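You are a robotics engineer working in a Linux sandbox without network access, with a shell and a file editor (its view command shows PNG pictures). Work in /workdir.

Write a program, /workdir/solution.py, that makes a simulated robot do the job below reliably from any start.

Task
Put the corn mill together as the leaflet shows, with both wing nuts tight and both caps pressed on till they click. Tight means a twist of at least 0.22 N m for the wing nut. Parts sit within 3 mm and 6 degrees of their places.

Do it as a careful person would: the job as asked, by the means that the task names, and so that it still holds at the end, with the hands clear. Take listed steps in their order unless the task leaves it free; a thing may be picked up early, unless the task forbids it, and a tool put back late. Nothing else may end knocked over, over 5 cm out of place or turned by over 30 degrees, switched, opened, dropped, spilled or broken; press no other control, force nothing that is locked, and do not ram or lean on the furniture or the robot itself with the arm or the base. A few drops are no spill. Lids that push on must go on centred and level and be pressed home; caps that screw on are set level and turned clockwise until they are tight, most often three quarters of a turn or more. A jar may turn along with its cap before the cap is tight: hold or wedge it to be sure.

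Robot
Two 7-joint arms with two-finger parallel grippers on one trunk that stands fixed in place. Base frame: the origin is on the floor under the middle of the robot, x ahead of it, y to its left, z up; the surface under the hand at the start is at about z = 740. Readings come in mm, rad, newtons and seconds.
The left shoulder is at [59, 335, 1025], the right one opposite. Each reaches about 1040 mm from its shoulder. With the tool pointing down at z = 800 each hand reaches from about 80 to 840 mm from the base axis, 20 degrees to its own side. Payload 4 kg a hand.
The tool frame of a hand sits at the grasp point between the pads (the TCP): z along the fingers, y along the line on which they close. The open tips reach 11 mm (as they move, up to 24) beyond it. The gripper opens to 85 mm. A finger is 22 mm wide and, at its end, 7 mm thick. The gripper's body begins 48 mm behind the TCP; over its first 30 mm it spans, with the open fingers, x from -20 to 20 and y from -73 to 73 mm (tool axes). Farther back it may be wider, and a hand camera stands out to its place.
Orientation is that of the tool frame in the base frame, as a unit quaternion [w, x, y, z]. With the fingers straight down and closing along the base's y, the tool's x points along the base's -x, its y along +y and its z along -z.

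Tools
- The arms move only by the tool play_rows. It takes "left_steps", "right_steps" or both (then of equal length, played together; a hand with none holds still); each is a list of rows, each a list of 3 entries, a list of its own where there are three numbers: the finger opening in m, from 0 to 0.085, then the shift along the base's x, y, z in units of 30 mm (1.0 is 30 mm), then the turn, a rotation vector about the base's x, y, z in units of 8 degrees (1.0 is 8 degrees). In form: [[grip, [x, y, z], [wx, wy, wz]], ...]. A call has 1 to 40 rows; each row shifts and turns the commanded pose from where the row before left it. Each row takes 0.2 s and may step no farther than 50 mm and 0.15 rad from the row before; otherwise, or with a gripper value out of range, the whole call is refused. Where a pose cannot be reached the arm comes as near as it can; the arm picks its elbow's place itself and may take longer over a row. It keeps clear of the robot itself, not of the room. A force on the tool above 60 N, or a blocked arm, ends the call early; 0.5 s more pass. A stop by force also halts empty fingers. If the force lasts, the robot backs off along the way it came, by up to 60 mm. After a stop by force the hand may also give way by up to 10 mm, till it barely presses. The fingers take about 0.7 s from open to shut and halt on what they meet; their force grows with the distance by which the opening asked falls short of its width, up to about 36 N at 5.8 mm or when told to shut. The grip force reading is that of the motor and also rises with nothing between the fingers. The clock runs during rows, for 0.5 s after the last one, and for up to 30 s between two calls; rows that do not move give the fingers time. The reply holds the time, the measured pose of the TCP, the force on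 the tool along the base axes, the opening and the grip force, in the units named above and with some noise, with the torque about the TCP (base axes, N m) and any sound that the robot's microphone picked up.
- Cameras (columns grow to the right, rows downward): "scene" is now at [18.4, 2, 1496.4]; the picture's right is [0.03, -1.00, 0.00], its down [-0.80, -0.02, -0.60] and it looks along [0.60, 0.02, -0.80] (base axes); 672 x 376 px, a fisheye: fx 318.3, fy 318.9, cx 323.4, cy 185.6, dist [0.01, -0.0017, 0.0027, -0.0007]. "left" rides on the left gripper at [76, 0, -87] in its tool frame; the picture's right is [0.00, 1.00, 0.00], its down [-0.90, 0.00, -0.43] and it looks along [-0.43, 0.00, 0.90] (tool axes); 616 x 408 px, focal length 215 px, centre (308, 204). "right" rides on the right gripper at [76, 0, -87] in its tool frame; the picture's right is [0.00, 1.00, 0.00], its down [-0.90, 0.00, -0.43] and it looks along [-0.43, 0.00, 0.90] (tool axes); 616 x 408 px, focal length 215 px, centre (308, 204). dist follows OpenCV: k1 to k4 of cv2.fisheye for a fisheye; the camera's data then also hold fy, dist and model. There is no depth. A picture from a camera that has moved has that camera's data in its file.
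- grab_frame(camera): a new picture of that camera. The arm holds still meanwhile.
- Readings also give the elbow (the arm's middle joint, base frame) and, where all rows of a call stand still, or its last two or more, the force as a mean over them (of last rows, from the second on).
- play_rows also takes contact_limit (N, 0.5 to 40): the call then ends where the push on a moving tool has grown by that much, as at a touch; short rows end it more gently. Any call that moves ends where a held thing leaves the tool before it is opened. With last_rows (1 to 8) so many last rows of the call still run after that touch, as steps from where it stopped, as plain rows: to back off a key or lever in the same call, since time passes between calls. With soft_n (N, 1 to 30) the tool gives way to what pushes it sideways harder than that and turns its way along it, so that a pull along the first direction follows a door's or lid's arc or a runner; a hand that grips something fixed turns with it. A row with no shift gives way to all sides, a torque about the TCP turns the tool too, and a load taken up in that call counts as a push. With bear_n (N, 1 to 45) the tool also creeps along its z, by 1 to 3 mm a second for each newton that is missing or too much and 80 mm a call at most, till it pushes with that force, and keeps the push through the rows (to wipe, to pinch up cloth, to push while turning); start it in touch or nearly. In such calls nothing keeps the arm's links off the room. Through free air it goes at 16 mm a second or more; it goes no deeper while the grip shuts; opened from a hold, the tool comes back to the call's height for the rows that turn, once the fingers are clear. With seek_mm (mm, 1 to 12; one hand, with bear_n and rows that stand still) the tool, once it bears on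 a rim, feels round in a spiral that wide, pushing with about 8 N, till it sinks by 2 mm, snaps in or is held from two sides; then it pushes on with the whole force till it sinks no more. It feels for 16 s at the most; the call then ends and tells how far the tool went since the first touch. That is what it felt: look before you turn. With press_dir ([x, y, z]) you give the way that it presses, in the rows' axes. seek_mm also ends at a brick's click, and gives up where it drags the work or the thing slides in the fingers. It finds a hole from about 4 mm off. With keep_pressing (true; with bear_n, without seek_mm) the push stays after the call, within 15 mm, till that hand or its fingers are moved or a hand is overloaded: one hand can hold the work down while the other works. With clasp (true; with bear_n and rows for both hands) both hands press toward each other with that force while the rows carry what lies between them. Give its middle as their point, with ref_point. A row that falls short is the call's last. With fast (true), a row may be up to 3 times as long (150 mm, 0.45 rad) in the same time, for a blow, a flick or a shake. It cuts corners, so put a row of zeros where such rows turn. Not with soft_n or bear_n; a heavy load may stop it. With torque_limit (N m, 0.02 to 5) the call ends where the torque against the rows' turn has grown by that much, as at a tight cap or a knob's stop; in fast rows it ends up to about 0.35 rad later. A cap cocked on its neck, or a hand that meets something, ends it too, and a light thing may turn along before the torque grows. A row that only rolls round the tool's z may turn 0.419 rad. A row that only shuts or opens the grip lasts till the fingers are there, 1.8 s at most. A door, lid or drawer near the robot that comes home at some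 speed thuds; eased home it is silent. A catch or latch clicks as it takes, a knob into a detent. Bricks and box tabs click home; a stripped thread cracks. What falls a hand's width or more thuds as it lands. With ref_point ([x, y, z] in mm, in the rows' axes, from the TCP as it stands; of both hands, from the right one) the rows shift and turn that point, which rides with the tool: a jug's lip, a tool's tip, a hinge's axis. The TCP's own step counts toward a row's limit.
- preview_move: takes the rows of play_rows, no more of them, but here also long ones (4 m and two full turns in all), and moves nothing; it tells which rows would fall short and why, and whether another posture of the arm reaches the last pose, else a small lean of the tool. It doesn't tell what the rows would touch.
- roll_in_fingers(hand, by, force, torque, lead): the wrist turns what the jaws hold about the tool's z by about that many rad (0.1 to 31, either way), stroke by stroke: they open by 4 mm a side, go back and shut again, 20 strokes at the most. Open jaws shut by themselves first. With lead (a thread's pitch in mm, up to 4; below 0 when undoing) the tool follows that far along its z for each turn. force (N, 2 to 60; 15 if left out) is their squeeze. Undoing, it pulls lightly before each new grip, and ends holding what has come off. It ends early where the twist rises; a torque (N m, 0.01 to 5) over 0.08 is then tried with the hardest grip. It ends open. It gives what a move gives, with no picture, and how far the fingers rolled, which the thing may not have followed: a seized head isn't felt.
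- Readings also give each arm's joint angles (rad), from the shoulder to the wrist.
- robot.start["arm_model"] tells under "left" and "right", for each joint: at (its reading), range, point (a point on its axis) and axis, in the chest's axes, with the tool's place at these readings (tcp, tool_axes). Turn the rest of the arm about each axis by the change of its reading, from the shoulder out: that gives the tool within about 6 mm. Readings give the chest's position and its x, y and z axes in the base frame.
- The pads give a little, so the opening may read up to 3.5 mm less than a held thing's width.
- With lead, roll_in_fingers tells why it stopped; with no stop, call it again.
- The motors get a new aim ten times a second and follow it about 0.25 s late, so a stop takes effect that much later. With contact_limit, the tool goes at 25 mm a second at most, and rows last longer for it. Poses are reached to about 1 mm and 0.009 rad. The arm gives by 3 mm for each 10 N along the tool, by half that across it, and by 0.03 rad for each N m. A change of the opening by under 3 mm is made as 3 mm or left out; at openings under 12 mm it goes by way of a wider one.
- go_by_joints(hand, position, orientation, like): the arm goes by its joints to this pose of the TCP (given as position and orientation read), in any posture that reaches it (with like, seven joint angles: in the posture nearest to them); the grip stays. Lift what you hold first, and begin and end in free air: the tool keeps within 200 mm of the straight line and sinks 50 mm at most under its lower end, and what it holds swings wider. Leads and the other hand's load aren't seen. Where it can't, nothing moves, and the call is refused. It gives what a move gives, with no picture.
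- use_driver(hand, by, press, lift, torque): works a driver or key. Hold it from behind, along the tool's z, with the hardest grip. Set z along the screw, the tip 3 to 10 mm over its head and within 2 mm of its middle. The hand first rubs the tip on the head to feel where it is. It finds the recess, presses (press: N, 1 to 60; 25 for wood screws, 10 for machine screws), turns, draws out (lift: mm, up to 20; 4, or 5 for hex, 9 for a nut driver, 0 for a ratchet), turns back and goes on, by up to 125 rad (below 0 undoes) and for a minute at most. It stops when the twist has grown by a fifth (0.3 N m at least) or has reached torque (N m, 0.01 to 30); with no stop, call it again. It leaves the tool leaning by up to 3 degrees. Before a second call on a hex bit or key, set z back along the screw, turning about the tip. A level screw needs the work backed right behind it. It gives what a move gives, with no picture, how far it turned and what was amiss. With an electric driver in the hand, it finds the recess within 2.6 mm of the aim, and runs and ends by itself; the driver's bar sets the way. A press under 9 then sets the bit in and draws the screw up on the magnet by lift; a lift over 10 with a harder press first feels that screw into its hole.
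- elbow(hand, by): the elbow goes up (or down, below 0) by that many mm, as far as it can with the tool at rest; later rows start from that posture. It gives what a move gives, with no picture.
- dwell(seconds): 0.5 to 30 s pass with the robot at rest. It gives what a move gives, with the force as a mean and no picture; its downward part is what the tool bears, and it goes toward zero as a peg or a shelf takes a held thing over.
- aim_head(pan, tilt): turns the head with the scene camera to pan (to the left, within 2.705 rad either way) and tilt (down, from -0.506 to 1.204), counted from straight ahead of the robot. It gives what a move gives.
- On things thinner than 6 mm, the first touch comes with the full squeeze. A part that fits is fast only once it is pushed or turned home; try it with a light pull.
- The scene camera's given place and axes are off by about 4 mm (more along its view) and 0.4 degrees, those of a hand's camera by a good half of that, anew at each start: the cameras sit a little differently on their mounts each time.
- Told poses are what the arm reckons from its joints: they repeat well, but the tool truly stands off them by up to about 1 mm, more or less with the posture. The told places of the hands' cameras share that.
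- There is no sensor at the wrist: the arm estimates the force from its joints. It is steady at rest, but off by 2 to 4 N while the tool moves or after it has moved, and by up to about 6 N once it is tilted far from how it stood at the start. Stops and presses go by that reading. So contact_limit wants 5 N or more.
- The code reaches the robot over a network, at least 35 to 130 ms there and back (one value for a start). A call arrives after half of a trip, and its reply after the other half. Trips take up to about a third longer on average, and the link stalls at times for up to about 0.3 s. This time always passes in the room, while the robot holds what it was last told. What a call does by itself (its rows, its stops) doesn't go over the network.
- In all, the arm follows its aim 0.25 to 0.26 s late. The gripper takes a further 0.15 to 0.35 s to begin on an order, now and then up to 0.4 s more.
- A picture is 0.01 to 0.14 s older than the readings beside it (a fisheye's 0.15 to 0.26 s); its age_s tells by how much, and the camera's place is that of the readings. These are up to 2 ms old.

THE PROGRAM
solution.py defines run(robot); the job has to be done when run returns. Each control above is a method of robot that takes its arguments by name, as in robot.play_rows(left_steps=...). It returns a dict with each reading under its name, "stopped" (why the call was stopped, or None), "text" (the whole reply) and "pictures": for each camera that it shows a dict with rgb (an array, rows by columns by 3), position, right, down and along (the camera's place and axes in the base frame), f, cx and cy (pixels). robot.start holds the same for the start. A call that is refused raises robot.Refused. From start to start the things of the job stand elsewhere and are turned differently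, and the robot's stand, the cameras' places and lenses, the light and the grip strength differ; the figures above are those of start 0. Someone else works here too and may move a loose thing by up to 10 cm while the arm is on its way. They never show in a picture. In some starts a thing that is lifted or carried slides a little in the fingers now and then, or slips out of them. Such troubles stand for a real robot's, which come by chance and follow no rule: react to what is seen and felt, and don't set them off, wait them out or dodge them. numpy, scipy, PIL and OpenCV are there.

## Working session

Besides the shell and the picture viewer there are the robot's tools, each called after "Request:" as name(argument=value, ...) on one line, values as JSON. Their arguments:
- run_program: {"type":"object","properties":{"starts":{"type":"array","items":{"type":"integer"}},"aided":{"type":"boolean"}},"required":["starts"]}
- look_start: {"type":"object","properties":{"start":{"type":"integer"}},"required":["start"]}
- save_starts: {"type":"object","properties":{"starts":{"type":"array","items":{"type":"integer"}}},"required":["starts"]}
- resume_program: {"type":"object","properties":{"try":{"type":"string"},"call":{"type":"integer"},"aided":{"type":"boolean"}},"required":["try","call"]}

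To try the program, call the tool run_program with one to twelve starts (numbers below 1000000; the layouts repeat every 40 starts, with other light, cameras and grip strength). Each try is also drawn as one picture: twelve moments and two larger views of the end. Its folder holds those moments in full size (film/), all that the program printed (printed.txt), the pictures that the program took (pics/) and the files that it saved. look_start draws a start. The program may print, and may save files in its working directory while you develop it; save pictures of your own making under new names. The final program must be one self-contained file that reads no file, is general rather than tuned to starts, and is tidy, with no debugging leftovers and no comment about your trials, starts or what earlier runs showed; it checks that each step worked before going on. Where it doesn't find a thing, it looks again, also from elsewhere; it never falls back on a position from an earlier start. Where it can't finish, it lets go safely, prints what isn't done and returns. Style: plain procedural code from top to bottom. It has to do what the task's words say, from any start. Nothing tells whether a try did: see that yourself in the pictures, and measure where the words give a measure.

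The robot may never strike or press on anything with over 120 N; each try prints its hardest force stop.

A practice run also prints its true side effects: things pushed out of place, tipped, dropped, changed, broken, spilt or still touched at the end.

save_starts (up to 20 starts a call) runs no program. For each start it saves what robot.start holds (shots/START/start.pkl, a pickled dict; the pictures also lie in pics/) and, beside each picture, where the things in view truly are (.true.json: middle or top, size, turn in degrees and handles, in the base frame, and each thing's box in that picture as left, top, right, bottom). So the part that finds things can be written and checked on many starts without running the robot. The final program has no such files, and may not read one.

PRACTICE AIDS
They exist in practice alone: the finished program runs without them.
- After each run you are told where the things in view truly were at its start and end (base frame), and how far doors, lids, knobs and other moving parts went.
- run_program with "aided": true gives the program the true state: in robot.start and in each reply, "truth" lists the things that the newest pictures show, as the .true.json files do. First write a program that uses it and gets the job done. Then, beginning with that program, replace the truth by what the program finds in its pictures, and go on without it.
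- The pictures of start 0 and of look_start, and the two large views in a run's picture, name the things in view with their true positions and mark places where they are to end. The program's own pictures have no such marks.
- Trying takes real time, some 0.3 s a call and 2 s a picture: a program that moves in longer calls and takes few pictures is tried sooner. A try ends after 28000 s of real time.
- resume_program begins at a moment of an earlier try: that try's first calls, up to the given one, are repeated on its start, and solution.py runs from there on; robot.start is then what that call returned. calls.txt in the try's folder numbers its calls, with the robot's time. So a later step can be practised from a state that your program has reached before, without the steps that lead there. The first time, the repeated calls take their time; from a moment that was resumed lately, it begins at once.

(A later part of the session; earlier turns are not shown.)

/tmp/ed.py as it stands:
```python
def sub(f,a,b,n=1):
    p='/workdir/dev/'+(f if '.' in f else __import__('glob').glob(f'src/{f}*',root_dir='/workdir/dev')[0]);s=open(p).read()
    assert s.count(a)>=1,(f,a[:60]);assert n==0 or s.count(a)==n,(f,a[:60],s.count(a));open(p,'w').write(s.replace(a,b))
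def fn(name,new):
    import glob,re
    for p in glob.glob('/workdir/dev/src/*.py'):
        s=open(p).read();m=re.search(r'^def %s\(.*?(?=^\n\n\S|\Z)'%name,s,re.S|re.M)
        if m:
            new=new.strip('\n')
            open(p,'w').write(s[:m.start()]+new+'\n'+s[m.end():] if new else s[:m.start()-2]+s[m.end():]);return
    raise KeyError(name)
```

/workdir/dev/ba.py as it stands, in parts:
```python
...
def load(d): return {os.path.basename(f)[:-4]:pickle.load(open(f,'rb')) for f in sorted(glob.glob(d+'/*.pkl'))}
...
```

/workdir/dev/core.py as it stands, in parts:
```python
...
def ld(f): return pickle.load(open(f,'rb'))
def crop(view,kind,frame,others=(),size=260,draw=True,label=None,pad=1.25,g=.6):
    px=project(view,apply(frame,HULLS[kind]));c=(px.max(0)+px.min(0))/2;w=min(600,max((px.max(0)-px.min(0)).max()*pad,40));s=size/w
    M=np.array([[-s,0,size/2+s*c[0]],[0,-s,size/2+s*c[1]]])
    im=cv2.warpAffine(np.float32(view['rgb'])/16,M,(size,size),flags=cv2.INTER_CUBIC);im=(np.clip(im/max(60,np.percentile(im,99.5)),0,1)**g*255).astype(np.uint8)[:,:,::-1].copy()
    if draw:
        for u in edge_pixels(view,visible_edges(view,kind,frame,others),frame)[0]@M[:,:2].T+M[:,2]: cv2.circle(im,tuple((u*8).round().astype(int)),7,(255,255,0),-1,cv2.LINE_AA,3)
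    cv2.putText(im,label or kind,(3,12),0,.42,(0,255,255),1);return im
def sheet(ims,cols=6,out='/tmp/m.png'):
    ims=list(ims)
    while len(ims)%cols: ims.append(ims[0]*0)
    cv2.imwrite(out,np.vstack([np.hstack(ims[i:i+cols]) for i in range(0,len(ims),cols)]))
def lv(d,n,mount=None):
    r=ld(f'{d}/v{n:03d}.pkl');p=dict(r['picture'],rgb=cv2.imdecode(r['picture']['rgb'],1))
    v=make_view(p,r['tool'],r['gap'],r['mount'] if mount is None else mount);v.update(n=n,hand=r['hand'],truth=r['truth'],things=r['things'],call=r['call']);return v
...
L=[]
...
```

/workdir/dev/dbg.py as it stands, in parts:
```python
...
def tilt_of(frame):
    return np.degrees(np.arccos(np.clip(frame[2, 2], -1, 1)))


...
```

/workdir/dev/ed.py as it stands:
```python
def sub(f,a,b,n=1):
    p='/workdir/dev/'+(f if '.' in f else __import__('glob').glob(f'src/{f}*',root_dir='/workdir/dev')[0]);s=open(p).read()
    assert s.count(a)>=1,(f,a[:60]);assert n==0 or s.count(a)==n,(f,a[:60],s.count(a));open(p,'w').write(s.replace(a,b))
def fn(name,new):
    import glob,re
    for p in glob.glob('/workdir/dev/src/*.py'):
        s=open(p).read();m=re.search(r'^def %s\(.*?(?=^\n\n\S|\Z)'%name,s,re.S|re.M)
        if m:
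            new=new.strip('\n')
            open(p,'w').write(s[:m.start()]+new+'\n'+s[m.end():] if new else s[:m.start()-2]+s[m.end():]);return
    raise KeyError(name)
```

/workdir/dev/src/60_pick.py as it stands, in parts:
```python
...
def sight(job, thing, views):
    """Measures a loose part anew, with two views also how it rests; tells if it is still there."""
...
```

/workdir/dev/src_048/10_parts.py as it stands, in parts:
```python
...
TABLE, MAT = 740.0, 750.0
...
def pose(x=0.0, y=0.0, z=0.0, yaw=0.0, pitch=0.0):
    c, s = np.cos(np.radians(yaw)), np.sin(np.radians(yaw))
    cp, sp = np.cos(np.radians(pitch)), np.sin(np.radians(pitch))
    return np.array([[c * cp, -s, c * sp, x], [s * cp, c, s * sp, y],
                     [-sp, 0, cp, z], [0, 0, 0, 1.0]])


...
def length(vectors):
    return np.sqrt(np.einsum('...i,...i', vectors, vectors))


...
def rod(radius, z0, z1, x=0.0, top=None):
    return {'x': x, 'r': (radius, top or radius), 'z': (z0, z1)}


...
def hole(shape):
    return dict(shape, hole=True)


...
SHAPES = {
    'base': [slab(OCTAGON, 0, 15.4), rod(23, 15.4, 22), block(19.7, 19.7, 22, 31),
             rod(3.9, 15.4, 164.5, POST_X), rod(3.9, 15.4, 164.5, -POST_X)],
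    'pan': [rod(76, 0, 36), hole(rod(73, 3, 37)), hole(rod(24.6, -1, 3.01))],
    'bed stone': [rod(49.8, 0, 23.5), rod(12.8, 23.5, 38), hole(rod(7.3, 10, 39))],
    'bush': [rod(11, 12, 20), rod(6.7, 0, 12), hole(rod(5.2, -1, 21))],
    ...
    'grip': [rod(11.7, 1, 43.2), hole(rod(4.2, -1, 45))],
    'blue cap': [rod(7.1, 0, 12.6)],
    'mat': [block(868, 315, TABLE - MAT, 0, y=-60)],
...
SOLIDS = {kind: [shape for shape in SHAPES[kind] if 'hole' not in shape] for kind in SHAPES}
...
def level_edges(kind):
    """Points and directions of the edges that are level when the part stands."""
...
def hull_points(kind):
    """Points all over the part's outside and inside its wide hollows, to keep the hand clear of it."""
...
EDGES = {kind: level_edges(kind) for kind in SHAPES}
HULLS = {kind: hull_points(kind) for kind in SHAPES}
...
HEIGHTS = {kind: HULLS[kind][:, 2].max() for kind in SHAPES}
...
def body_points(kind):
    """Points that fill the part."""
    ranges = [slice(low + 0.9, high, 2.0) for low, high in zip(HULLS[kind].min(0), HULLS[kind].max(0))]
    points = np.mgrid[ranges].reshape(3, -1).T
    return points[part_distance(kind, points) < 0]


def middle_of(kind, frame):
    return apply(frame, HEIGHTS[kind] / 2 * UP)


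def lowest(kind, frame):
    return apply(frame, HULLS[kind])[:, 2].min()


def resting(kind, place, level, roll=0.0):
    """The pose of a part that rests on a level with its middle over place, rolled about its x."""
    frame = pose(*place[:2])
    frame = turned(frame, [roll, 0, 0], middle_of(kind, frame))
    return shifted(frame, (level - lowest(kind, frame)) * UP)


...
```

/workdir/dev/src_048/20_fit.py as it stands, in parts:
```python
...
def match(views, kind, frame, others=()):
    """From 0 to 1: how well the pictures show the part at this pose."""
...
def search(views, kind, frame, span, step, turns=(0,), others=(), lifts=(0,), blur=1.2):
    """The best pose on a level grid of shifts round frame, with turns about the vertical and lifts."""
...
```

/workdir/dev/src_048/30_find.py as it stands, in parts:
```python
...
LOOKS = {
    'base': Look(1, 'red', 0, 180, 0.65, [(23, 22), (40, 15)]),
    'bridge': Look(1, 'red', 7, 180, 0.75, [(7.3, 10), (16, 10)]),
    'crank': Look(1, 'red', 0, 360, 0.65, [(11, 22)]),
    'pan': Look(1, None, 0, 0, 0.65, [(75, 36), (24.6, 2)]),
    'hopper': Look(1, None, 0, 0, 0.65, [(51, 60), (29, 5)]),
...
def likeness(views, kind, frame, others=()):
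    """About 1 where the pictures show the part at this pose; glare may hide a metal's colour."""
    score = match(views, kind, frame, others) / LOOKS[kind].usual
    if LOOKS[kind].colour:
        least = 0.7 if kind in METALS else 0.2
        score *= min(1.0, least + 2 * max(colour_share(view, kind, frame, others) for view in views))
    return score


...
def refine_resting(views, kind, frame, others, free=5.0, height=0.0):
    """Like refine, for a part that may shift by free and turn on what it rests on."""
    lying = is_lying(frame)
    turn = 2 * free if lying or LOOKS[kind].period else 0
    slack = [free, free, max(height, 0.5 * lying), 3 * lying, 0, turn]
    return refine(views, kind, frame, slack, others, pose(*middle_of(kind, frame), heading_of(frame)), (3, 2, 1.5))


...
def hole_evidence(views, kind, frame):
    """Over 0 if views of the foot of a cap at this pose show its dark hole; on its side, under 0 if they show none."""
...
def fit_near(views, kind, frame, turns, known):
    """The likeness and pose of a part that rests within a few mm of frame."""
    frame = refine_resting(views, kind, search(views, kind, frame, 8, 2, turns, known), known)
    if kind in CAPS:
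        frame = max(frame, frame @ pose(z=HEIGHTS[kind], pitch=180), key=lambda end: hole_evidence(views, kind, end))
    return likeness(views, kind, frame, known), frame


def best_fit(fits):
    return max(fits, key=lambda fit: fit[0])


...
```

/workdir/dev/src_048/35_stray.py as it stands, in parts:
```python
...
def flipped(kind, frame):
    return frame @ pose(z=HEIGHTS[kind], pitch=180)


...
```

```bash
cd /workdir/dev; sed -n 194,241p src/60_pick.py; sed -n 254,344p src/60_pick.py | grep -v "# DBG"
```

```text
                placing[name] = seat_cost(job, hand, grasp.hold, final, end, lift, there)
            cost += picking + placing[name] + abs(wrap(yaw_of(final) - yaw_of(tool))) / 900
            if cost < best[0]:
                best = (cost, grasp, end)
    note('   plan', kind, best[0], best[1] and best[1]._replace(hold=best[1].hold.width), best[2])  # DBG
    return best


# ---------------------------------------------------------------- picking a part

def with_hole_as_seen(cap, views, frame):
    """A cap's pose with the hole at the end where it has shown plainly; the hand's shade may hide it later."""
    if max(hole_evidence([view], cap['kind'], frame) for view in views) > 0.12:
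        cap['hole'] = frame[:3, 3]
    other = flipped(cap['kind'], frame)
    return other if 'hole' in cap and length(other[:3, 3] - cap['hole']) < 3 else frame


def sight(job, thing, views):
    """Measures a loose part anew, with two views also how it rests; tells if it is still there."""
    kind, known = thing['kind'], known_things(job, thing)
    lying = is_lying(thing['pose'])
    fit = fit_near(views, kind, thing['pose'], (-4, 0, 4) if LOOKS[kind].period or lying else (0,), known)
    if len(views) > 1:
        fits = [fit_askew(views, kind, fit, known)]
        if lying or fits[0][0] < SURE:
            rolls = (0, *ROLLS.get(kind, ()))
            score, frame = fit_resting(views, kind, middle_of(kind, fit[1]), known, job['mat'], rolls)
            fits.append((score - 0.1, frame))
        fit = best_fit(fits)
    matches = [match([view], kind, fit[1], known) for view in views]
    note('   sight', kind, [view['n'] for view in views], round(fit[0], 2), np.array(matches), fit[1], (fit[1] - thing['pose'])[:3, 3])  # DBG
    if fit[0] < (FAIR if len(views) > 1 else 0.7 * FAIR) or matches[-1] < 0.3 * matches[0]:
        return thing['confirmed']
    thing['pose'] = with_hole_as_seen(thing, views, fit[1]) if kind in CAPS else fit[1]
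    return True


def side_look(job, hand, tool, gap, offsets):
    """A free pose higher up than the given one, and to its side by one of the offsets."""
    arm, cloud = job['arms'][hand], obstacles(job)
    tools = [within_reach(arm, shifted(tool, up * UP + offset * tool[:3, 1]))
             for up in (60, 100, 140, 180) for offset in offsets]
    costs = [min(strain(arm, trial), 50) + trial[2, 3] / 30
             + max(0, 25 - clearance(cloud, trial, gap, job['loads'][hand])) ** 2 / 5 for trial in tools]
    return tools[np.argmin(costs)]


            thing['misses'].append(yaw_of(tool))
            return False
        views.append(photograph(job, hand))
        if not sight(job, thing, views):
            seek_again(job, thing)
            return False
        if length(turn_between(planned, thing['pose'])) > 12:
            return False
    return length(middle_of(kind, thing['pose']) - middle_of(kind, planned)) < 6


def gripped_pose(job, thing, view):
    """Where a part is once the pads have shut on it and set it square."""
    kind, frame, tool = thing['kind'], thing['pose'], view['tool']
    axis, closing = frame[:3, 2], tool[:3, 1]
    endwise = (axis @ closing) * closing
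    square = np.degrees(np.cross(axis, unit(max(endwise, axis - endwise, key=length))))
    frame = turned(frame, square, apply(tool, [0, 0, 18]))
    frame = refine_resting([view], kind, frame, known_things(job, thing), 1.7)
    if kind == 'spindle':
        frame = turned(frame, wrap(yaw_of(tool) - heading_of(frame), 90) * UP, apply(frame, 121 * UP))
    return frame


def wings_rolled(frame):
    """A wing nut's pose once pads that shut on its wing tips have turned it and met its hub."""
    rolled = frame @ pose(yaw=90)
    return shifted(rolled, (lowest('wing nut', frame) - lowest('wing nut', rolled)) * UP)


def take_load(job, hand, thing, hold, frame):
    thing.update({'hold': hold, 'held': inverse(tool_now(job, hand)) @ frame, 'taken from': frame, 'slid': 0.0})
    job['loads'][hand] = thing


def nip(job, thing, grasp):
    """Shuts the pads' low corners on a flat washer, anew if they ride up over it."""
    kind, hand = thing['kind'], grasp.hand
    for _ in range(5):
        for gap in (24, 18.5, 15, 11.5):
            bear(job, hand, 6, still_rows(gap, 4), keep_pressing=True)
        if is_holding(job, hand, grasp.hold):
            return
        rise(job, hand, 25)
        set_grip(job, hand, grasp.gap)
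        score, frame = fit_near([photograph(job, hand)], kind, thing['pose'], (0,), known_things(job, thing))
        if score < FAIR or length((frame - thing['pose'])[:3, 3]) > 5:
            return
        thing['pose'] = frame
        descend(job, hand, grasp_pose(kind, frame, grasp))


def pick(job, thing, grasp):
    """Takes a part; tells if it has it, or if that has to be tried again."""
    kind, hand, hold = thing['kind'], grasp.hand, grasp.hold
    use_hand(job, hand)
    hover = hover_of(kind, thing['pose'], hold)
    if not approach(job, thing, grasp, hover):
        return False
    tool = grasp_pose(kind, thing['pose'], grasp)
    move(job, hand, grasp_pose(kind, thing['pose'], grasp, hover))
    if descend(job, hand, tool):
        rise(job, hand, 1.5)
    thing['confirmed'] = False
    if length((tool_now(job, hand) - tool)[:3, 3]) < (9 if hold.along else 4.5):
        if hold == FLAT_WASHER:
            nip(job, thing, grasp)
        else:
            set_grip(job, hand, 0.0)
    if kind == 'wing nut' and hold.width > 30 and is_holding(job, hand, HOLDS[kind]):
        hold, thing['pose'] = hold._replace(width=HOLDS[kind].width), wings_rolled(thing['pose'])
    if not is_holding(job, hand, hold):
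        thing['misses'].append(yaw_of(tool))
        set_grip(job, hand, max(grasp.gap, gap_now(job, hand)))
        rise(job, hand, hover)
        if len(thing['misses']) % 2 == 0:
            seek_again(job, thing)
        return False
    view = photograph(job, hand)
    frame = gripped_pose(job, thing, view)
    take_load(job, hand, thing, hold, frame)
    rise(job, hand, 40, 8)
    if not is_holding(job, hand, hold):
        lose_load(job, hand)
    return True
```

```bash
cd /workdir/dev; python3 - <<'E'
import re
s=open('src/30_find.py').read()+open('src/20_fit.py').read()+open('src/10_parts.py').read()
for n in ('hole_evidence','fit_near','fit_askew','hole_down','facing'):
    m=re.search(r'^def %s\(.*?(?=^\S)'%n,s,re.S|re.M)
    if m: print(m.group(0).rstrip())
E
grep -n "hole_evidence" src/*.py | cut -c1-140; grep -n "^EDGES\|^HULLS\|^HEIGHTS\|^RADII" -A1 src/10_parts.py
for d in /workdir/runs/0[2-4]*; do if grep -q "cap.*tilt \(8[0-9]\|9[0-9]\)\.[0-9]>" <(grep "sight" $d/log.txt 2>/dev/null); then echo $(basename $d) $(grep "sight b.* cap \[[0-9]*, " $d/log.txt | sed 's/.*sight \(b[a-z]*\) cap \[\([0-9]*\), [0-9]*\] \([0-9.]*\).*yaw [-0-9.]*\( tilt \([0-9]*\)\.[0-9]\)\?>.*/\1:\2:\3:\5/' | tr '\n' ' ') $(ls $d/v001.pkl 2>/dev/null | wc -l); fi; done
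```

```text
def hole_evidence(views, kind, frame):
    """Over 0 if views of the foot of a cap at this pose show its dark hole; on its side, under 0 if they show none."""
    rings = [apply(frame, contour(rod(radius, 0, 1), 0, 2)[0]) for radius in (1.3, 2.6, 0.65 * RADII[kind])]
    evidence, least = 0.0, -0.15 * (frame[2, 2] > -0.8)
    for view in views:
        facing = unit(frame[:3, 3] - view['camera'][:3, 3]) @ frame[:3, 2]
        if facing > 0.5 and in_sight(view, rings[-1], []).all():
            *inner, outer = (np.log(sample(view['rgb'], project(view, ring)).mean(1) + 0.05) for ring in rings)
            evidence += np.clip(np.percentile(outer, 20) - np.min(inner) - 0.15, least, 0.2)
    return evidence
def fit_near(views, kind, frame, turns, known):
    """The likeness and pose of a part that rests within a few mm of frame."""
    frame = refine_resting(views, kind, search(views, kind, frame, 8, 2, turns, known), known)
    if kind in CAPS:
        frame = max(frame, frame @ pose(z=HEIGHTS[kind], pitch=180), key=lambda end: hole_evidence(views, kind, end))
    return likeness(views, kind, frame, known), frame
def fit_askew(views, kind, fit, known):
    """The better of a fit and the same part raised or tipped, as it is when it rests on something."""
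    if is_lying(fit[1]):
        return fit
    slack = [4, 4, 4, 6, 6, 6 * bool(LOOKS[kind].period)]
    frame = refine(views, kind, fit[1], slack, known, pose(*middle_of(kind, fit[1])), (5, 4, 3, 3, 2, 2, 1.5))
    lift = abs(apply(frame, HULLS[kind]) - apply(fit[1], HULLS[kind]))[:, 2].max()
    score = likeness(views, kind, frame, known)
    note('      askew', kind, fit[0], score, lift, frame)  # DBG
    return (score, frame) if lift > 2.5 and score > fit[0] + 0.15 and lowest(kind, frame) > TABLE - 2 else fit
src/30_find.py:180:def hole_evidence(views, kind, frame):
src/30_find.py:196:        frame = max(frame, frame @ pose(z=HEIGHTS[kind], pitch=180), key=lambda end: hole_evidence(views, kind, end))
src/60_pick.py:206:    if max(hole_evidence([view], cap['kind'], frame) for view in views) > 0.12:
249:EDGES = {kind: level_edges(kind) for kind in SHAPES}
250:HULLS = {kind: hull_points(kind) for kind in SHAPES}
251-# The worm's thread stands out from its core, but shows no steady edges.
252:HULLS['worm'][:, :2] *= 11 / 9.6
253-# The grip's ends are rounded, so it is longer than its edges show.
254:HULLS['grip'][:, 2] = np.interp(HULLS['grip'][:, 2], (1, 43.2), (0, 44))
255:HEIGHTS = {kind: HULLS[kind][:, 2].max() for kind in SHAPES}
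256:RADII = {kind: length(HULLS[kind][:, :2]).max() for kind in SHAPES}
257-
023_start6 black:159:0.91:0 blue:174:1.15:0 blue:193:0.7:0 blue:196:0.67:90 1
024_start16 black:156:0.92:178 black:159:0.97:179 black:166:0.93:179 black:170:0.98:179 black:173:0.98:179 black:176:1.09:177 black:180:0.99:178 black:185:0.95:87 black:189:0.83:0 1
024_start6 black:168:0.92:0 blue:185:1.14:0 blue:211:1.09:178 blue:215:0.88:88 blue:219:1.05:0 1
024_start7 black:157:0.74:0 blue:174:1.14:0 blue:216:0.41:88 blue:221:0.55:88 blue:223:0.74:87 blue:227:1.13:0 1
028_start56 black:85:0.69:177 black:210:0.94:177 black:219:0.66:0 black:222:0.77:89 black:225:0.88:89 black:229:0.84:0 1
035_start83 black:202:0.85:0 blue:274:1.12:179 blue:278:0.94:87 blue:282:1.12:0 1
035_start98 black:178:0.94:0 blue:195:1.15:0 blue:208:0.92:90 blue:211:0.85:89 blue:214:0.88:89 blue:217:0.87:89 blue:220:0.85:90 blue:223:0.83:89 blue:226:0.87:89 blue:232:0.88:89 blue:235:0.84:89 blue:238:0.87:89 blue:241:0.83:89 blue:244:0.85:90 blue:247:0.87:89 blue:250:0.83:90 1
045_start130 black:179:0.9:0 black:189:0.94:178 black:194:0.98:84 black:198:0.95:0 blue:215:1.02:0 1
045_start136 black:150:0.85:176 black:154:0.87:87 black:158:0.91:0 blue:175:0.97:0 1
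045_start22 black:201:0.54:177 black:228:0.66:177 black:232:0.86:88 black:236:1:0 blue:253:1.12:0 1
045_start23 black:154:1.05:0 blue:175:0.6:90 blue:177:0.71:90 blue:181:1.04:0 1
045_start25 black:150:0.78:180 black:152:0.68:177 black:163:0.73:88 black:165:0.87:89 black:169:0.92:0 blue:186:1.01:0 1
046_start25 black:161:0.69:0 black:164:0.79:0 black:190:0.74:95 0
048_start163 black:159:0.85:0 blue:177:0.89:178 blue:188:0.71:0 blue:191:0.6:96 blue:193:0.76:101 blue:197:0.69:0 blue:199:0.66:0 blue:202:0.77:0 blue:220:0.65:0 blue:258:0.85:87 blue:262:0.97:0 1
```

```bash
cd /workdir/dev; python3 - <<'E'
import json,glob
for f in sorted(glob.glob('/workdir/shots/[0-3]/pics/*scene*.true.json')):
    d=json.load(open(f)); d=d if isinstance(d,list) else d.get('things',d)
    for t in d:
        if 'cap' in t['name']: print({k:v for k,v in t.items() if k!='box'})
E
cat core.py; python3 - <<'E'
import re
s=open('/workdir/dev/src/10_parts.py').read()
for n in ('level_edges','upright_edges'):
    m=re.search(r'^def %s\(.*?(?=^\S)'%n,s+'\nX',re.S|re.M)
    if m: print(m.group(0).rstrip())
E
```

```text
import glob,os,sys,pickle,time
for f in sorted(glob.glob('/workdir/dev/src/*.py')): exec(compile(open(f).read(),f,'exec'))
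np.set_printoptions(precision=2,suppress=True,linewidth=160)
NAMES={'corn mill base':'base','masa pan':'pan','furrowed bed stone':'bed stone','bronze bush':'bush','steel spindle':'spindle','runner stone':'runner stone','feed worm':'worm','corn hopper':'hopper','spacer tube':'tube','bridge bar':'bridge','washer':'washer','crank arm':'crank','wooden crank grip':'grip','wing nut':'wing nut','black spindle cap':'black cap','blue grip cap':'blue cap'}
def true_things(ts):
    out={}
    for t in ts:
        k=NAMES.get(t['name'],t['name']);f=pose(*t['centre'][:2],t['foot_top_z'][0],t['yaw'])
        if k=='crank': f=f@pose(-(HULLS[k][:,0].max()+HULLS[k][:,0].min())/2)
        out.setdefault((k,tuple(t['centre'])),(k,f))
    return list(out.values())
def ld(f): return pickle.load(open(f,'rb'))
def crop(view,kind,frame,others=(),size=260,draw=True,label=None,pad=1.25,g=.6):
    px=project(view,apply(frame,HULLS[kind]));c=(px.max(0)+px.min(0))/2;w=min(600,max((px.max(0)-px.min(0)).max()*pad,40));s=size/w
    M=np.array([[-s,0,size/2+s*c[0]],[0,-s,size/2+s*c[1]]])
    im=cv2.warpAffine(np.float32(view['rgb'])/16,M,(size,size),flags=cv2.INTER_CUBIC);im=(np.clip(im/max(60,np.percentile(im,99.5)),0,1)**g*255).astype(np.uint8)[:,:,::-1].copy()
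    if draw:
        for u in edge_pixels(view,visible_edges(view,kind,frame,others),frame)[0]@M[:,:2].T+M[:,2]: cv2.circle(im,tuple((u*8).round().astype(int)),7,(255,255,0),-1,cv2.LINE_AA,3)
    cv2.putText(im,label or kind,(3,12),0,.42,(0,255,255),1);return im
def sheet(ims,cols=6,out='/tmp/m.png'):
    ims=list(ims)
    while len(ims)%cols: ims.append(ims[0]*0)
    cv2.imwrite(out,np.vstack([np.hstack(ims[i:i+cols]) for i in range(0,len(ims),cols)]))
def lv(d,n,mount=None):
    r=ld(f'{d}/v{n:03d}.pkl');p=dict(r['picture'],rgb=cv2.imdecode(r['picture']['rgb'],1))
    v=make_view(p,r['tool'],r['gap'],r['mount'] if mount is None else mount);v.update(n=n,hand=r['hand'],truth=r['truth'],things=r['things'],call=r['call']);return v
def rundir(s): return sorted(glob.glob(f'/workdir/runs/*_start{s}'))[-1]
import json
def start_truth(s): return true_things(sum([json.load(open(f))['things'] for f in glob.glob(f'/workdir/shots/{s}/pics/*.true.json')],[]))
def start_views(s):
    d=ld(f'/workdir/shots/{s}/start.pkl');return [make_view(d['pictures']['scene'])]+[make_view(d['pictures'][h],tool_now({'reply':d},h)) for h in SIDES]
L=[]
def tilt_of(f): return np.degrees(np.arccos(np.clip(f[2,2],-1,1)))
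def note(*a): L.append(a)
def level_edges(kind):
    """Points and directions of the edges that are level when the part stands."""
    heights = sorted({round(z, 1) for shape in SHAPES[kind] for z in shape['z']})
    found = []
    for shape, z in itertools.product(SHAPES[kind], heights):
        if shape['z'][0] <= z <= shape['z'][1]:
            points, normals = contour(shape, z, 1.8)
            inside = sum(part_distance(kind, points + a * normals + b * UP) < 0
                         for a in (-0.4, 0.4) for b in (-0.15, 0.15))
            found.append(np.c_[points, np.cross(UP, normals)][inside % 2 == 1])
    return np.unique(np.vstack(found).round(3), axis=0)
def upright_edges(kind, eye):
    """Corners and flanks of the part's solids, as seen from eye in its frame."""
    found = [np.zeros((0, 6))]
    for solid in SOLIDS[kind]:
        z0, z1 = solid['z']
        if z1 - z0 < 5:
            continue
        if 'r' in solid:
            middle = np.array([solid['x'], 0])
            toward = eye[:2] - middle
            spread = np.arccos(min(1.0, max(solid['r']) / (length(toward) + 1e-9)))
            angles = np.arctan2(toward[1], toward[0]) + np.array([-spread, spread])
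            sides = np.c_[np.cos(angles), np.sin(angles)] if spread > 0.3 else []
            lines = [[middle + side * r for r in solid['r']] for side in sides]
        else:
            lines = zip(*solid['corners'])
        count = int(min((z1 - z0) / 2.5, 30))
        for low, high in lines:
            a, b = np.r_[low, z0], np.r_[high, z1]
            points = np.linspace(a, b, count + 2)[1:-1]
            if abs(unit(eye - a) @ unit(b - a)) < 0.985:
                found.append(np.c_[points, np.tile(unit(b - a), (count, 1))])
    return np.vstack(found)
```

```bash
cd /workdir/dev; cat > capset.py <<'E'
from core import *
R='/workdir/runs/'
CASES=[('048_start163','blue',(185,186,187),90),('048_start163','blue',(188,189),90),('048_start163','blue',(197,198),90),('048_start163','blue',(202,203),90),('048_start163','blue',(217,218,219),90),('048_start163','blue',(220,221),90),('048_start163','blue',(258,259),90),
('035_start83','blue',(278,279),90),('035_start98','blue',(211,212),90),('045_start23','blue',(177,178),90),('024_start6','blue',(215,216),90),('024_start7','blue',(223,224),90),
('048_start163','blue',(177,178),180),('035_start83','blue',(274,275),180),('024_start6','blue',(211,212),180),
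('048_start163','blue',(262,263),0),('035_start83','blue',(282,283),0),('045_start23','blue',(181,182),0),('045_start130','blue',(215,216),0),('045_start136','blue',(175,176),0),('045_start22','blue',(253,254),0),
('045_start130','black',(194,195),90),('045_start136','black',(154,155),90),('045_start22','black',(232,233),90),('045_start25','black',(165,166),90),('028_start56','black',(222,223),90),
('045_start130','black',(189,190),180),('045_start136','black',(150,151),180),('045_start22','black',(228,229),180),
('045_start130','black',(198,199),0),('045_start136','black',(158,159),0),('045_start22','black',(236,237),0),('048_start163','black',(159,160),0),('046_start25','black',(161,162),0)]
def case(c):
    d,col,ns,roll=c; kind=col+' cap'; vs=[lv(R+d,n) for n in ns]
    k=ns[-1]+1
    while True:
        th=ld(f'{R}{d}/v{k:03d}.pkl')['things']; t=[t for t in th if t['kind']==kind][0]
        if t['pose'] is not None: break
        k+=1
    known=[(o['kind'],o['pose']) for o in th if o is not t and o['pose'] is not None]
    f=t['pose']; level=TABLE if lowest(kind,f)<745 else MAT
    return kind,vs,middle_of(kind,f),level,known
def setshape(kind,shapes):
    SHAPES[kind]=shapes; SOLIDS[kind]=[s for s in shapes if 'hole' not in s]; EDGES[kind]=level_edges(kind); HULLS[kind]=hull_points(kind); HEIGHTS[kind]=HULLS[kind][:,2].max()
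    if hasattr(body_points,'cache_clear'): body_points.cache_clear()
def fitroll(kind,vs,place,level,known,roll):
    f=resting(kind,place,level,roll)
    f=refine_resting(vs,kind,search(vs,kind,f,8,2,range(0,360 if roll%180 else 1,15),known),known)
    return likeness(vs,kind,f,known),f
E
cat > a_.py <<'E'
from capset import *
ims=[]
for c in CASES:
    kind,vs,place,level,known=case(c)
    fits={r:fitroll(kind,vs,place,level,known,r) for r in (0,90)}
    print(c[0][-6:],c[1],c[2][0],c[3],[round(float(f[0]),2) for f in fits.values()],end=' | ')
    if c[3]==90 or len(ims)%8: ims.append(crop(vs[0],kind,fits[c[3]%180][1],size=190,pad=1.6,label=f'{c[2][0]} {c[3]}'))
sheet(ims,8)
E
python3 a_.py
```

```text
art163 blue 185 90 [0.78, 0.69] | art163 blue 188 90 [0.71, 0.66] | art163 blue 197 90 [0.8, 0.68] | art163 blue 202 90 [0.76, 0.8] | art163 blue 217 90 [0.85, 0.71] | art163 blue 220 90 [0.67, 0.69] | art163 blue 258 90 [0.65, 0.82] | tart83 blue 278 90 [0.69, 0.92] | tart98 blue 211 90 [0.65, 0.84] | tart23 blue 177 90 [0.5, 0.71] | start6 blue 215 90 [0.8, 0.9] | start7 blue 223 90 [0.55, 0.73] | art163 blue 177 180 [0.65, 0.6] | tart83 blue 274 180 [1.12, 0.5] | start6 blue 211 180 [1.08, 0.51] | art163 blue 262 0 [0.97, 0.58] | tart83 blue 282 0 [1.12, 0.66] | tart23 blue 181 0 [1.04, 0.63] | art130 blue 215 0 [1.02, 0.68] | art136 blue 175 0 [0.97, 0.67] | tart22 blue 253 0 [1.12, 0.74] | art130 black 194 90 [0.69, 0.99] | art136 black 154 90 [0.66, 0.87] | tart22 black 232 90 [0.61, 0.84] | tart25 black 165 90 [0.72, 0.88] | tart56 black 222 90 [0.67, 0.88] | art130 black 189 180 [0.9, 0.58] | art136 black 150 180 [0.84, 0.68] | tart22 black 228 180 [0.58, 0.42] | art130 black 198 0 [0.95, 0.64] | art136 black 158 0 [0.91, 0.56] | tart22 black 236 0 [1.0, 0.59] |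 art163 black 159 0 [0.85, 0.5] | tart25 black 161 0 [0.69, 0.59] | 
```

View /tmp/m.png

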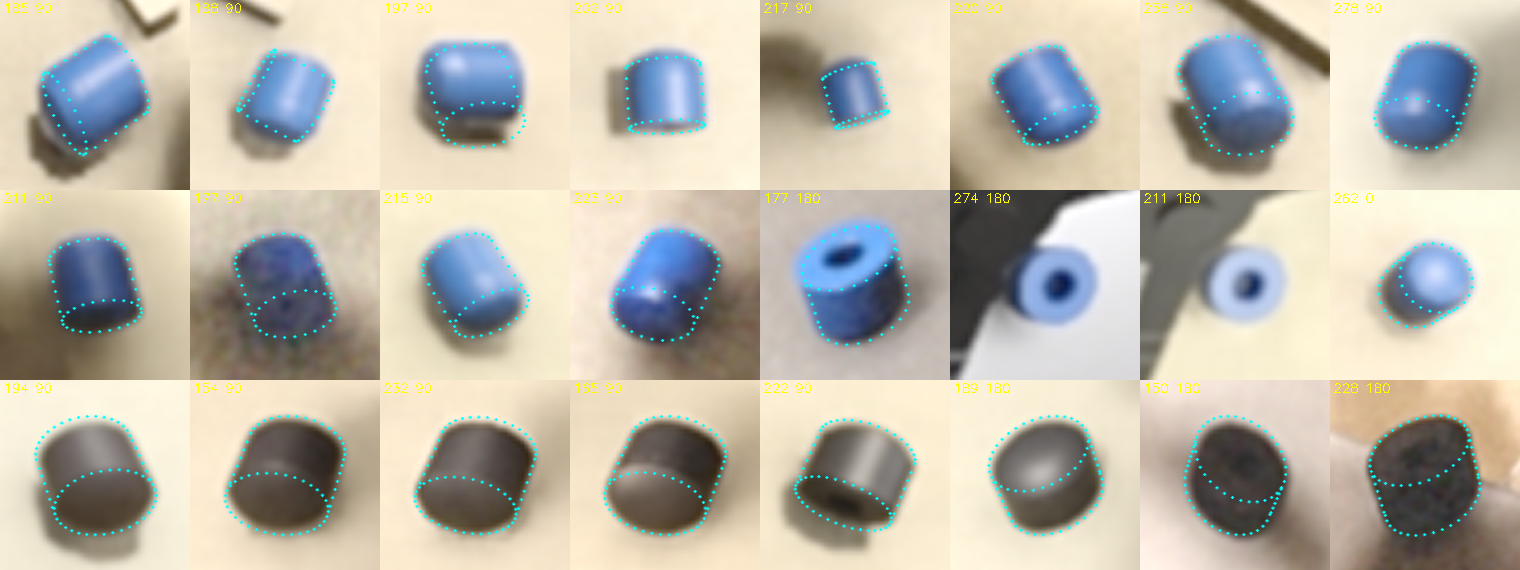

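```bash
cd /workdir/dev; cat > a_.py <<'E'
from capset import *
from multiprocessing import Pool
cs=[(c,case(c)) for c in CASES if c[1]=='blue']
def go(a):
    name,shapes=a
    setshape('blue cap',shapes); out=[]
    for c,(kind,vs,place,level,known) in cs:
        fits={r:fitroll(kind,vs,place,level,known,r)[0] for r in (0,180,90)}
        out.append((c[3],max(fits[0],fits[180]),fits[90]))
    o=np.array(out)
    return '\n'.join([name]+[f'  {r} up {o[o[:,0]==r,1]} ly {o[o[:,0]==r,2]}' for r in (90,180,0)])
T=[('13.6',[rod(7.1,0,13.6)]),('14.5',[rod(7.1,0,14.5)]),('cone',[rod(7.1,0,12.6),rod(7.1,12.6,15,top=3.5)]),('cone2',[rod(7.1,0,12),rod(7.1,12,14.3,top=5)]),('hole',[rod(7.1,0,13),hole(rod(2.5,-1,8))])]
for r in Pool(4).map(go,T): print(r)
E
time python3 a_.py
```

```text
13.6
  90 up [0.77 0.71 0.83 0.75 0.85 0.62 0.69 0.68 0.65 0.46 0.79 0.54] ly [0.72 0.67 0.7  0.82 0.77 0.67 0.79 0.88 0.84 0.68 0.93 0.74]
  180 up [0.91 1.14 1.08] ly [0.61 0.54 0.54]
  0 up [0.99 1.11 1.05 0.99 0.97 1.12] ly [0.58 0.65 0.61 0.64 0.64 0.69]
14.5
  90 up [0.76 0.72 0.83 0.71 0.83 0.61 0.72 0.65 0.61 0.43 0.77 0.48] ly [0.73 0.64 0.8  0.79 0.77 0.66 0.86 0.84 0.79 0.64 0.91 0.73]
  180 up [0.87 1.16 1.09] ly [0.59 0.51 0.55]
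  0 up [0.97 1.11 1.04 0.95 0.94 1.1 ] ly [0.54 0.61 0.55 0.58 0.57 0.61]
cone
  90 up [0.75 0.72 0.78 0.76 0.75 0.66 0.62 0.74 0.61 0.48 0.71 0.52] ly [0.83 0.88 0.96 0.82 0.87 0.84 0.86 0.92 0.75 0.72 0.95 0.73]
  180 up [1.06 1.17 1.12] ly [0.53 0.71 0.68]
  0 up [0.91 1.1  1.   0.93 0.87 1.11] ly [0.67 0.77 0.64 0.73 0.67 0.78]
cone2
  90 up [0.78 0.72 0.81 0.77 0.76 0.7  0.69 0.73 0.66 0.52 0.73 0.54] ly [0.87 0.73 0.88 0.84 0.82 0.83 0.97 0.91 0.79 0.67 1.04 0.72]
  180 up [0.99 1.14 1.09] ly [0.53 0.72 0.65]
  0 up [0.92 1.1  1.08 1.02 0.92 1.18] ly [0.65 0.8  0.65 0.69 0.68 0.73]
hole
  90 up [0.78 0.71 0.81 0.76 0.85 0.65 0.66 0.68 0.64 0.49 0.78 0.55] ly [0.66 0.7  0.69 0.81 0.72 0.68 0.82 0.9  0.85 0.7  0.92 0.73]
  180 up [0.84 1.13 1.08] ly [0.61 0.15 0.58]
  0 up [0.97 1.12 1.05 1.01 0.97 1.12] ly [0.6  0.7  0.62 0.66 0.68 0.72]
real	0m9.291s
user	0m13.985s
sys	0m1.853s
```

```bash
cd /workdir/dev; cat > a_.py <<'E'
from ed import *
sub('10', "'blue cap': [rod(7.1, 0, 12.6)],", "'blue cap': [rod(7.1, 0, 12), rod(7.1, 12, 14.3, top=5)],")
sub('30', '''    score = match(views, kind, frame, others) / LOOKS[kind].usual
''', '''    usual = LOOKS[kind].usual - 0.08 * (kind == 'blue cap' and abs(frame[2, 2]) < 0.3)
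    score = match(views, kind, frame, others) / usual
''')
E
python3 a_.py; cat > a_.py <<'E'
from capset import *
ims=[]
for c in CASES:
    if c[1]!='blue': continue
    kind,vs,place,level,known=case(c)
    fits=[fit_near(vs,kind,resting(kind,place,level,r),range(0,360 if r else 1,15),known) for r in (0,90)]
    s,f=best_fit(fits)
    im=crop(vs[0],kind,f,size=190,pad=1.6,label=f'{c[2][0]} {c[3]} t{tilt_of(f):.0f} {fits[0][0]:.2f} {fits[1][0]:.2f}')
    ims.append(im)
sheet(ims,7)
E
python3 a_.py; grep -n "HEIGHTS" src/*.py | grep -v "spindle'\]" | wc -l
```

```text
19
```

View /tmp/m.png

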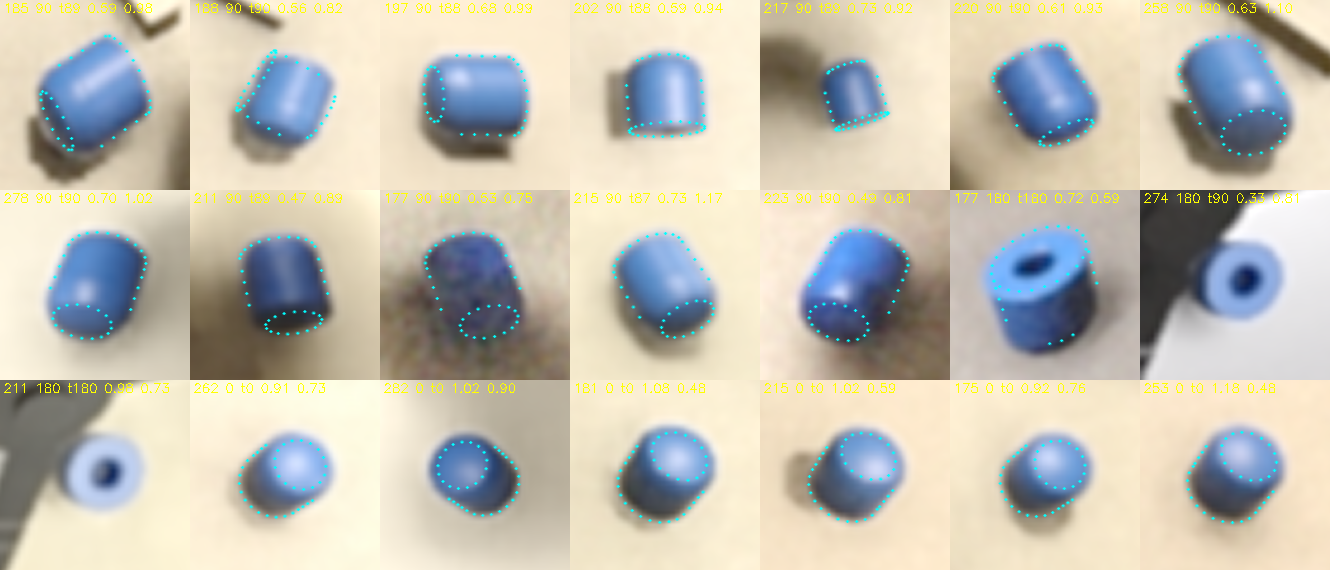

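```bash
cd /workdir/dev; cp a_.py b_.py; cat > a_.py <<'E'
from ed import *
sub('30', '''        frame = max(frame, frame @ pose(z=HEIGHTS[kind], pitch=180), key=lambda end: hole_evidence(views, kind, end))
''', '''        ends = frame, refine_resting(views, kind, flipped(kind, frame), known)
        frame = max(ends, key=lambda end: hole_evidence(views, kind, end))
''')
E
python3 a_.py; python3 b_.py; cat t_survey.py | head -20; python3 - <<'E'
import re
s=open('/workdir/dev/src/30_find.py').read()+open('/workdir/dev/src/50_survey.py').read()
for n in ('find_parts','survey'):
    m=re.search(r'^def %s\(.*?(?=^\S)'%n,s+'\nX',re.S|re.M)
    if m: print(m.group(0).rstrip())
E
```

```text
def run(robot):
    robot=spy(robot);job=new_job(robot)
    t=[t for t in robot.start['truth'] if t['name']=='corn mill base'][0]
    c=np.array([*t['centre'][:2],MAT])
    job['things'].append({'kind':'base','pose':pose(*c,t['yaw'])})
    use_hand(job,'left');use_hand(job,'right')
    job['reply']=robot.aim_head(pan=0.15,tilt=0.95)
    r=robot.grab_frame(camera='scene');p=r['pictures']['scene'];keep(job,'scene',p,make_view(p));print(list(r),list(job['reply']['pictures']))
    for hand,side in SIDES.items():
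        use_hand(job,hand);arm=job['arms'][hand]
        def shot(target,dist,yaws,slants=(10,20,30)):
            opts=[eye_pose(target,dist,y,l,s) for y in yaws for s in slants for l in (0,-15,15,-30,30) if -30<s-l-CAMERA_LEAN<1]
            opts=[o for o in opts if o[2,3]>955]
            costs=[strain(arm,o)+.05*i for i,o in enumerate(opts)]
            if min(costs)==np.inf: print('no pose',target,yaws);return
            g=opts[int(np.argmin(costs))];travel(job,hand,g);photograph(job,hand)
            print(hand,g[:3,3].round(),round(yaw_of(g)),round(lean_of(g)),np.round(posture(arm,g)),np.degrees(job['reply'][hand+'_joint angles']).round())
        for dx,dy in ((-150,420),(40,420),(40,220),(-150,220)):
            shot(c+[dx,dy*side,0],330,[side*a for a in (180,150,120,90,60,30)])
        for y in (270,180,90,0):
def find_parts(views, kind, count, region, known, mat=None, fallen=()):
    """The fits of up to count parts of a kind, standing or at the fallen rolls, apart from known things."""
    fits = []
    for rolls in filter(None, [(0,), fallen]):
        places = (likely for likely in likely_places(views, kind, region, mat, rolls[0])
                  if not is_taken(likely[0], known))
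        for place, credit in itertools.islice(places, count + (3 if rolls[0] else 7)):
            score, frame = identify(views, kind, place, known, mat, rolls)
            note('   try', kind, place[:2], round(score, 2), frame)  # DBG
            if score > FAIR and not is_taken(middle_of(kind, frame), known):
                fits = distinct_fits(kind, [*fits, (score + credit, frame)], count)
            if len(fits) == count and fits[-1][0] > SURE:
                return fits
    return fits
def survey(job):
    """Finds the base, calibrates the hand cameras on it and finds the loose parts."""
    job['things'] = [{'kind': kind, 'pose': None, 'fitted': kind == 'base',
                      'seat': None, 'last place': None, 'confirmed': False, 'misses': []}
                     for kind, look in LOOKS.items() for _ in range(look.count)]
    job['base'] = job['things'][0]
    pictures = job['robot'].start['pictures']
    views = [make_view(pictures['scene']), *(make_view(pictures[hand], tool_now(job, hand)) for hand in SIDES)]
    job['base']['pose'] = find_base(job, views)
    job['mat'] = find_mat(views, job['base']['pose'])
    choose_rests(job)
    views = look_over(job, 'right') + look_over(job, 'left')
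    job['mat'] = find_mat(views, job['base']['pose'])
    find_loose_parts(job, views)
    hints = [facing_robot(frame) @ inverse(pose(*HOLDERS[kind][0], frame[2, 3] - MAT))
             for kind, frame in known_things(job) if kind == 'bridge']
    mat = max([job['base']['pose'], *hints], key=lambda frame: on_holders(job, frame))
    if on_holders(job, mat) > on_holders(job, job['mat']) + 2:
        note('MAT MOVED', job['mat'], mat)  # DBG
        job['mat'] = mat
        find_loose_parts(job, views)
```

View /tmp/m.png

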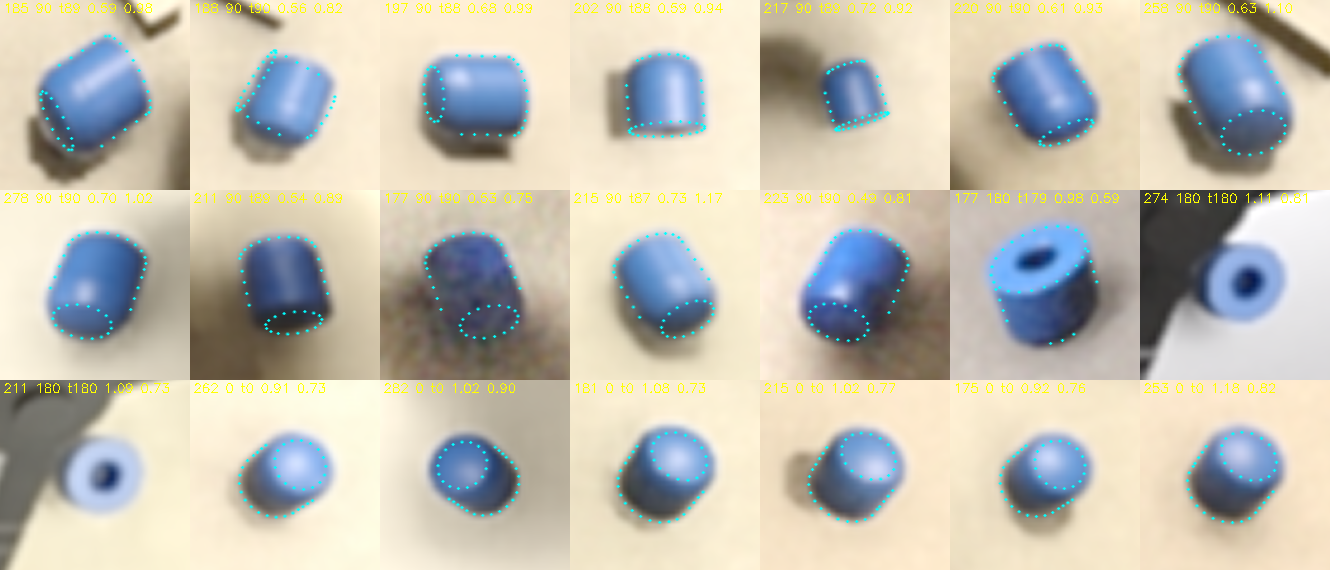

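```bash
cd /workdir/dev; cat > a_.py <<'E'
from ed import *
sub('30', '''    usual = LOOKS[kind].usual - 0.08 * (kind == 'blue cap' and abs(frame[2, 2]) < 0.3)
    score = match(views, kind, frame, others) / usual
''', '''    score = match(views, kind, frame, others) / LOOKS[kind].usual
''')
E
python3 a_.py; grep -n "def find_loose_parts" -A16 src/50_survey.py | cut -c1-150;  cat > a_.py <<'E'
from core import *
import re
from multiprocessing import Pool
def go(d):
    out=[]
    try:
        txt=open(d+'/log.txt').read()
        for m in re.finditer(r'sight blue cap \[(\d+), (\d+)\] ([\d.]+) .*?<(\S+) (\S+) (\S+) yaw \S+( tilt ([\d.]+))?>',txt):
            a,b=int(m[1]),int(m[2]); vs=[lv(d,a),lv(d,b)]
            things=[dict({'confirmed':False,'fitted':False},**t) for t in vs[0]['things']]; t=[t for t in things if t['kind']=='blue cap'][0]
            job={'things':things,'loads':{'left':None,'right':None},'mat':things[0]['pose'],'base':things[0]}
            L.clear(); ok=sight(job,t,vs[:1]) and sight(job,t,vs)
            sc=[l for l in L if l[0]=='   sight'][-1][3]
            out.append(f"{d[-12:].replace('start','')} {ok:d} {m[3]}>{sc:.2f} t{float(m[8] or 0):.0f}>{tilt_of(t['pose']):.0f} d{length(t['pose'][:2,3]-[float(m[4]),float(m[5])]):.1f}")
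    except Exception as e: out.append(f'{d[-12:]} {e!r}'[:60])
    return out
ds=[d for d in sorted(glob.glob('/workdir/runs/0[34]*')) if os.path.exists(d+'/v001.pkl') and os.path.exists(d+'/log.txt')]
print(' | '.join(sum(Pool(4).map(go,ds),[])))
E
time python3 a_.py
```

```text
87:def find_loose_parts(job, views):
88-    for thing in job['things'][1:]:
89-        thing['pose'] = None
90-    outline = apply(job['mat'], HULLS['mat'])[:, :2]
91-    region = (*(outline.min(0) - 90), *(outline.max(0) + 90))
92-    for kind in list(LOOKS)[1:]:
93-        fallen = () if kind in SLENDER else ROLLS.get(kind)
94-        fits = find_parts(views, kind, LOOKS[kind].count, region, known_things(job), job['mat'], fallen)
95-        for thing, (_, frame) in zip(things_of(job, kind), fits):
96-            thing['pose'] = frame
97-            note('found', kind, _, frame, middle_of(kind, inverse(job['mat']) @ frame))  # DBG
98-
99-
100-def on_holders(job, mat):
101-    """How many parts stand on their holders if the mat has this pose."""
102-    return sum(length((inverse(mat) @ frame)[:2, 3] - holder) < 4
103-               for kind, frame in known_things(job) for holder in HOLDERS.get(kind, []))
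/035_81 1 1.05>1.13 t0>0 d0.2 | /035_81 1 1.08>1.01 t0>0 d0.3 | /035_83 1 1.12>1.09 t180>180 d0.1 | /035_83 1 0.94>0.91 t87>89 d0.3 | /035_83 1 1.12>1.01 t0>0 d0.1 | /035_88 1 1>0.87 t0>0 d0.1 | /035_88 1 0.96>0.85 t7>7 d0.3 | /035_92 1 0.89>0.85 t0>0 d0.3 | /035_94 1 0.86>0.78 t0>0 d0.5 | /035_97 1 0.97>1.03 t0>0 d0.1 | /035_98 1 1.15>1.04 t0>0 d0.1 | /035_98 1 0.92>0.76 t90>89 d0.5 | /035_98 1 0.85>0.79 t90>89 d0.5 | /035_98 1 0.88>0.80 t90>89 d0.7 | /035_98 1 0.87>0.82 t90>90 d0.6 | /035_98 1 0.85>0.80 t90>90 d0.7 | /035_98 1 0.83>0.78 t89>89 d0.5 | /035_98 1 0.87>0.79 t90>90 d0.6 | /035_98 1 0.88>0.84 t89>89 d0.7 | /035_98 1 0.84>0.79 t89>89 d0.7 | /035_98 1 0.87>0.76 t89>89 d0.7 | /035_98 1 0.83>0.75 t90>90 d0.7 | /035_98 1 0.85>0.78 t90>90 d0.8 | /035_98 1 0.87>0.78 t89>89 d0.6 | /035_98 1 0.83>0.74 t91>91 d0.8 | 045_122 1 0.93>0.92 t0>0 d0.3 | 045_130 1 1.02>1.02 t0>0 d0.1 | 045_133 1 0.92>0.94 t0>0 d0.4 | 045_134 1 1.06>0.89 t0>0 d0.5 | 045_135 1 0.91>0.88 t0>0 d0.3 | 045_136 1 0.97>0.91 t0>0 d0.3 | /045_20 1 0.85>0.77 t0>0 d0.6 | /045_22 1 1.12>1.18 t0>0 d0.0 | /045_23 1 0.6>0.60 t91>89 d0.1 | /045_23 1 0.71>0.66 t91>91 d0.1 | /045_23 1 1.04>1.08 t0>0 d0.2 | /045_24 1 1.18>1.05 t0>0 d0.1 | /045_25 1 1.01>1.02 t0>0 d0.5 | 048_161 1 0.89>0.99 t0>0 d0.4 | 048_163 1 0.89>0.88 t179>179 d1.2 | 048_163 1 0.71>0.74 t0>89 d6.1 | 048_163 1 0.6>0.62 t96>88 d8.2 | 048_163 1 0.76>0.68 t102>100 d2.0 | 048_163 1 0.69>0.78 t0>88 d7.1 | 048_163 1 0.66>0.66 t0>89 d7.3 | 048_163 1 0.77>0.75 t0>90 d6.2 | 048_163 1 0.65>0.72 t0>90 d5.9 | 048_163 1 0.85>0.97 t88>88 d0.2 | 048_163 1 0.97>0.90 t0>0 d0.4 | 048_164 1 0.97>0.85 t0>0 d0.2 | 048_166 1 1.05>0.89 t0>0 d0.3 | 048_167 1 1.11>1.10 t0>0 d0.1 | 048_168 1 1.14>1.01 t0>0 d0.1 | 048_169 1 1.04>1.01 t0>0 d0.0 | 048_171 1 0.92>0.87 t0>0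 d0.7 | 048_172 1 0.71>0.70 t0>0 d0.6 | 048_172 1 0.74>0.73 t0>0 d0.3 | 048_181 1 1.15>0.97 t0>0 d0.3
real	0m4.526s
user	0m8.005s
sys	0m0.706s
```

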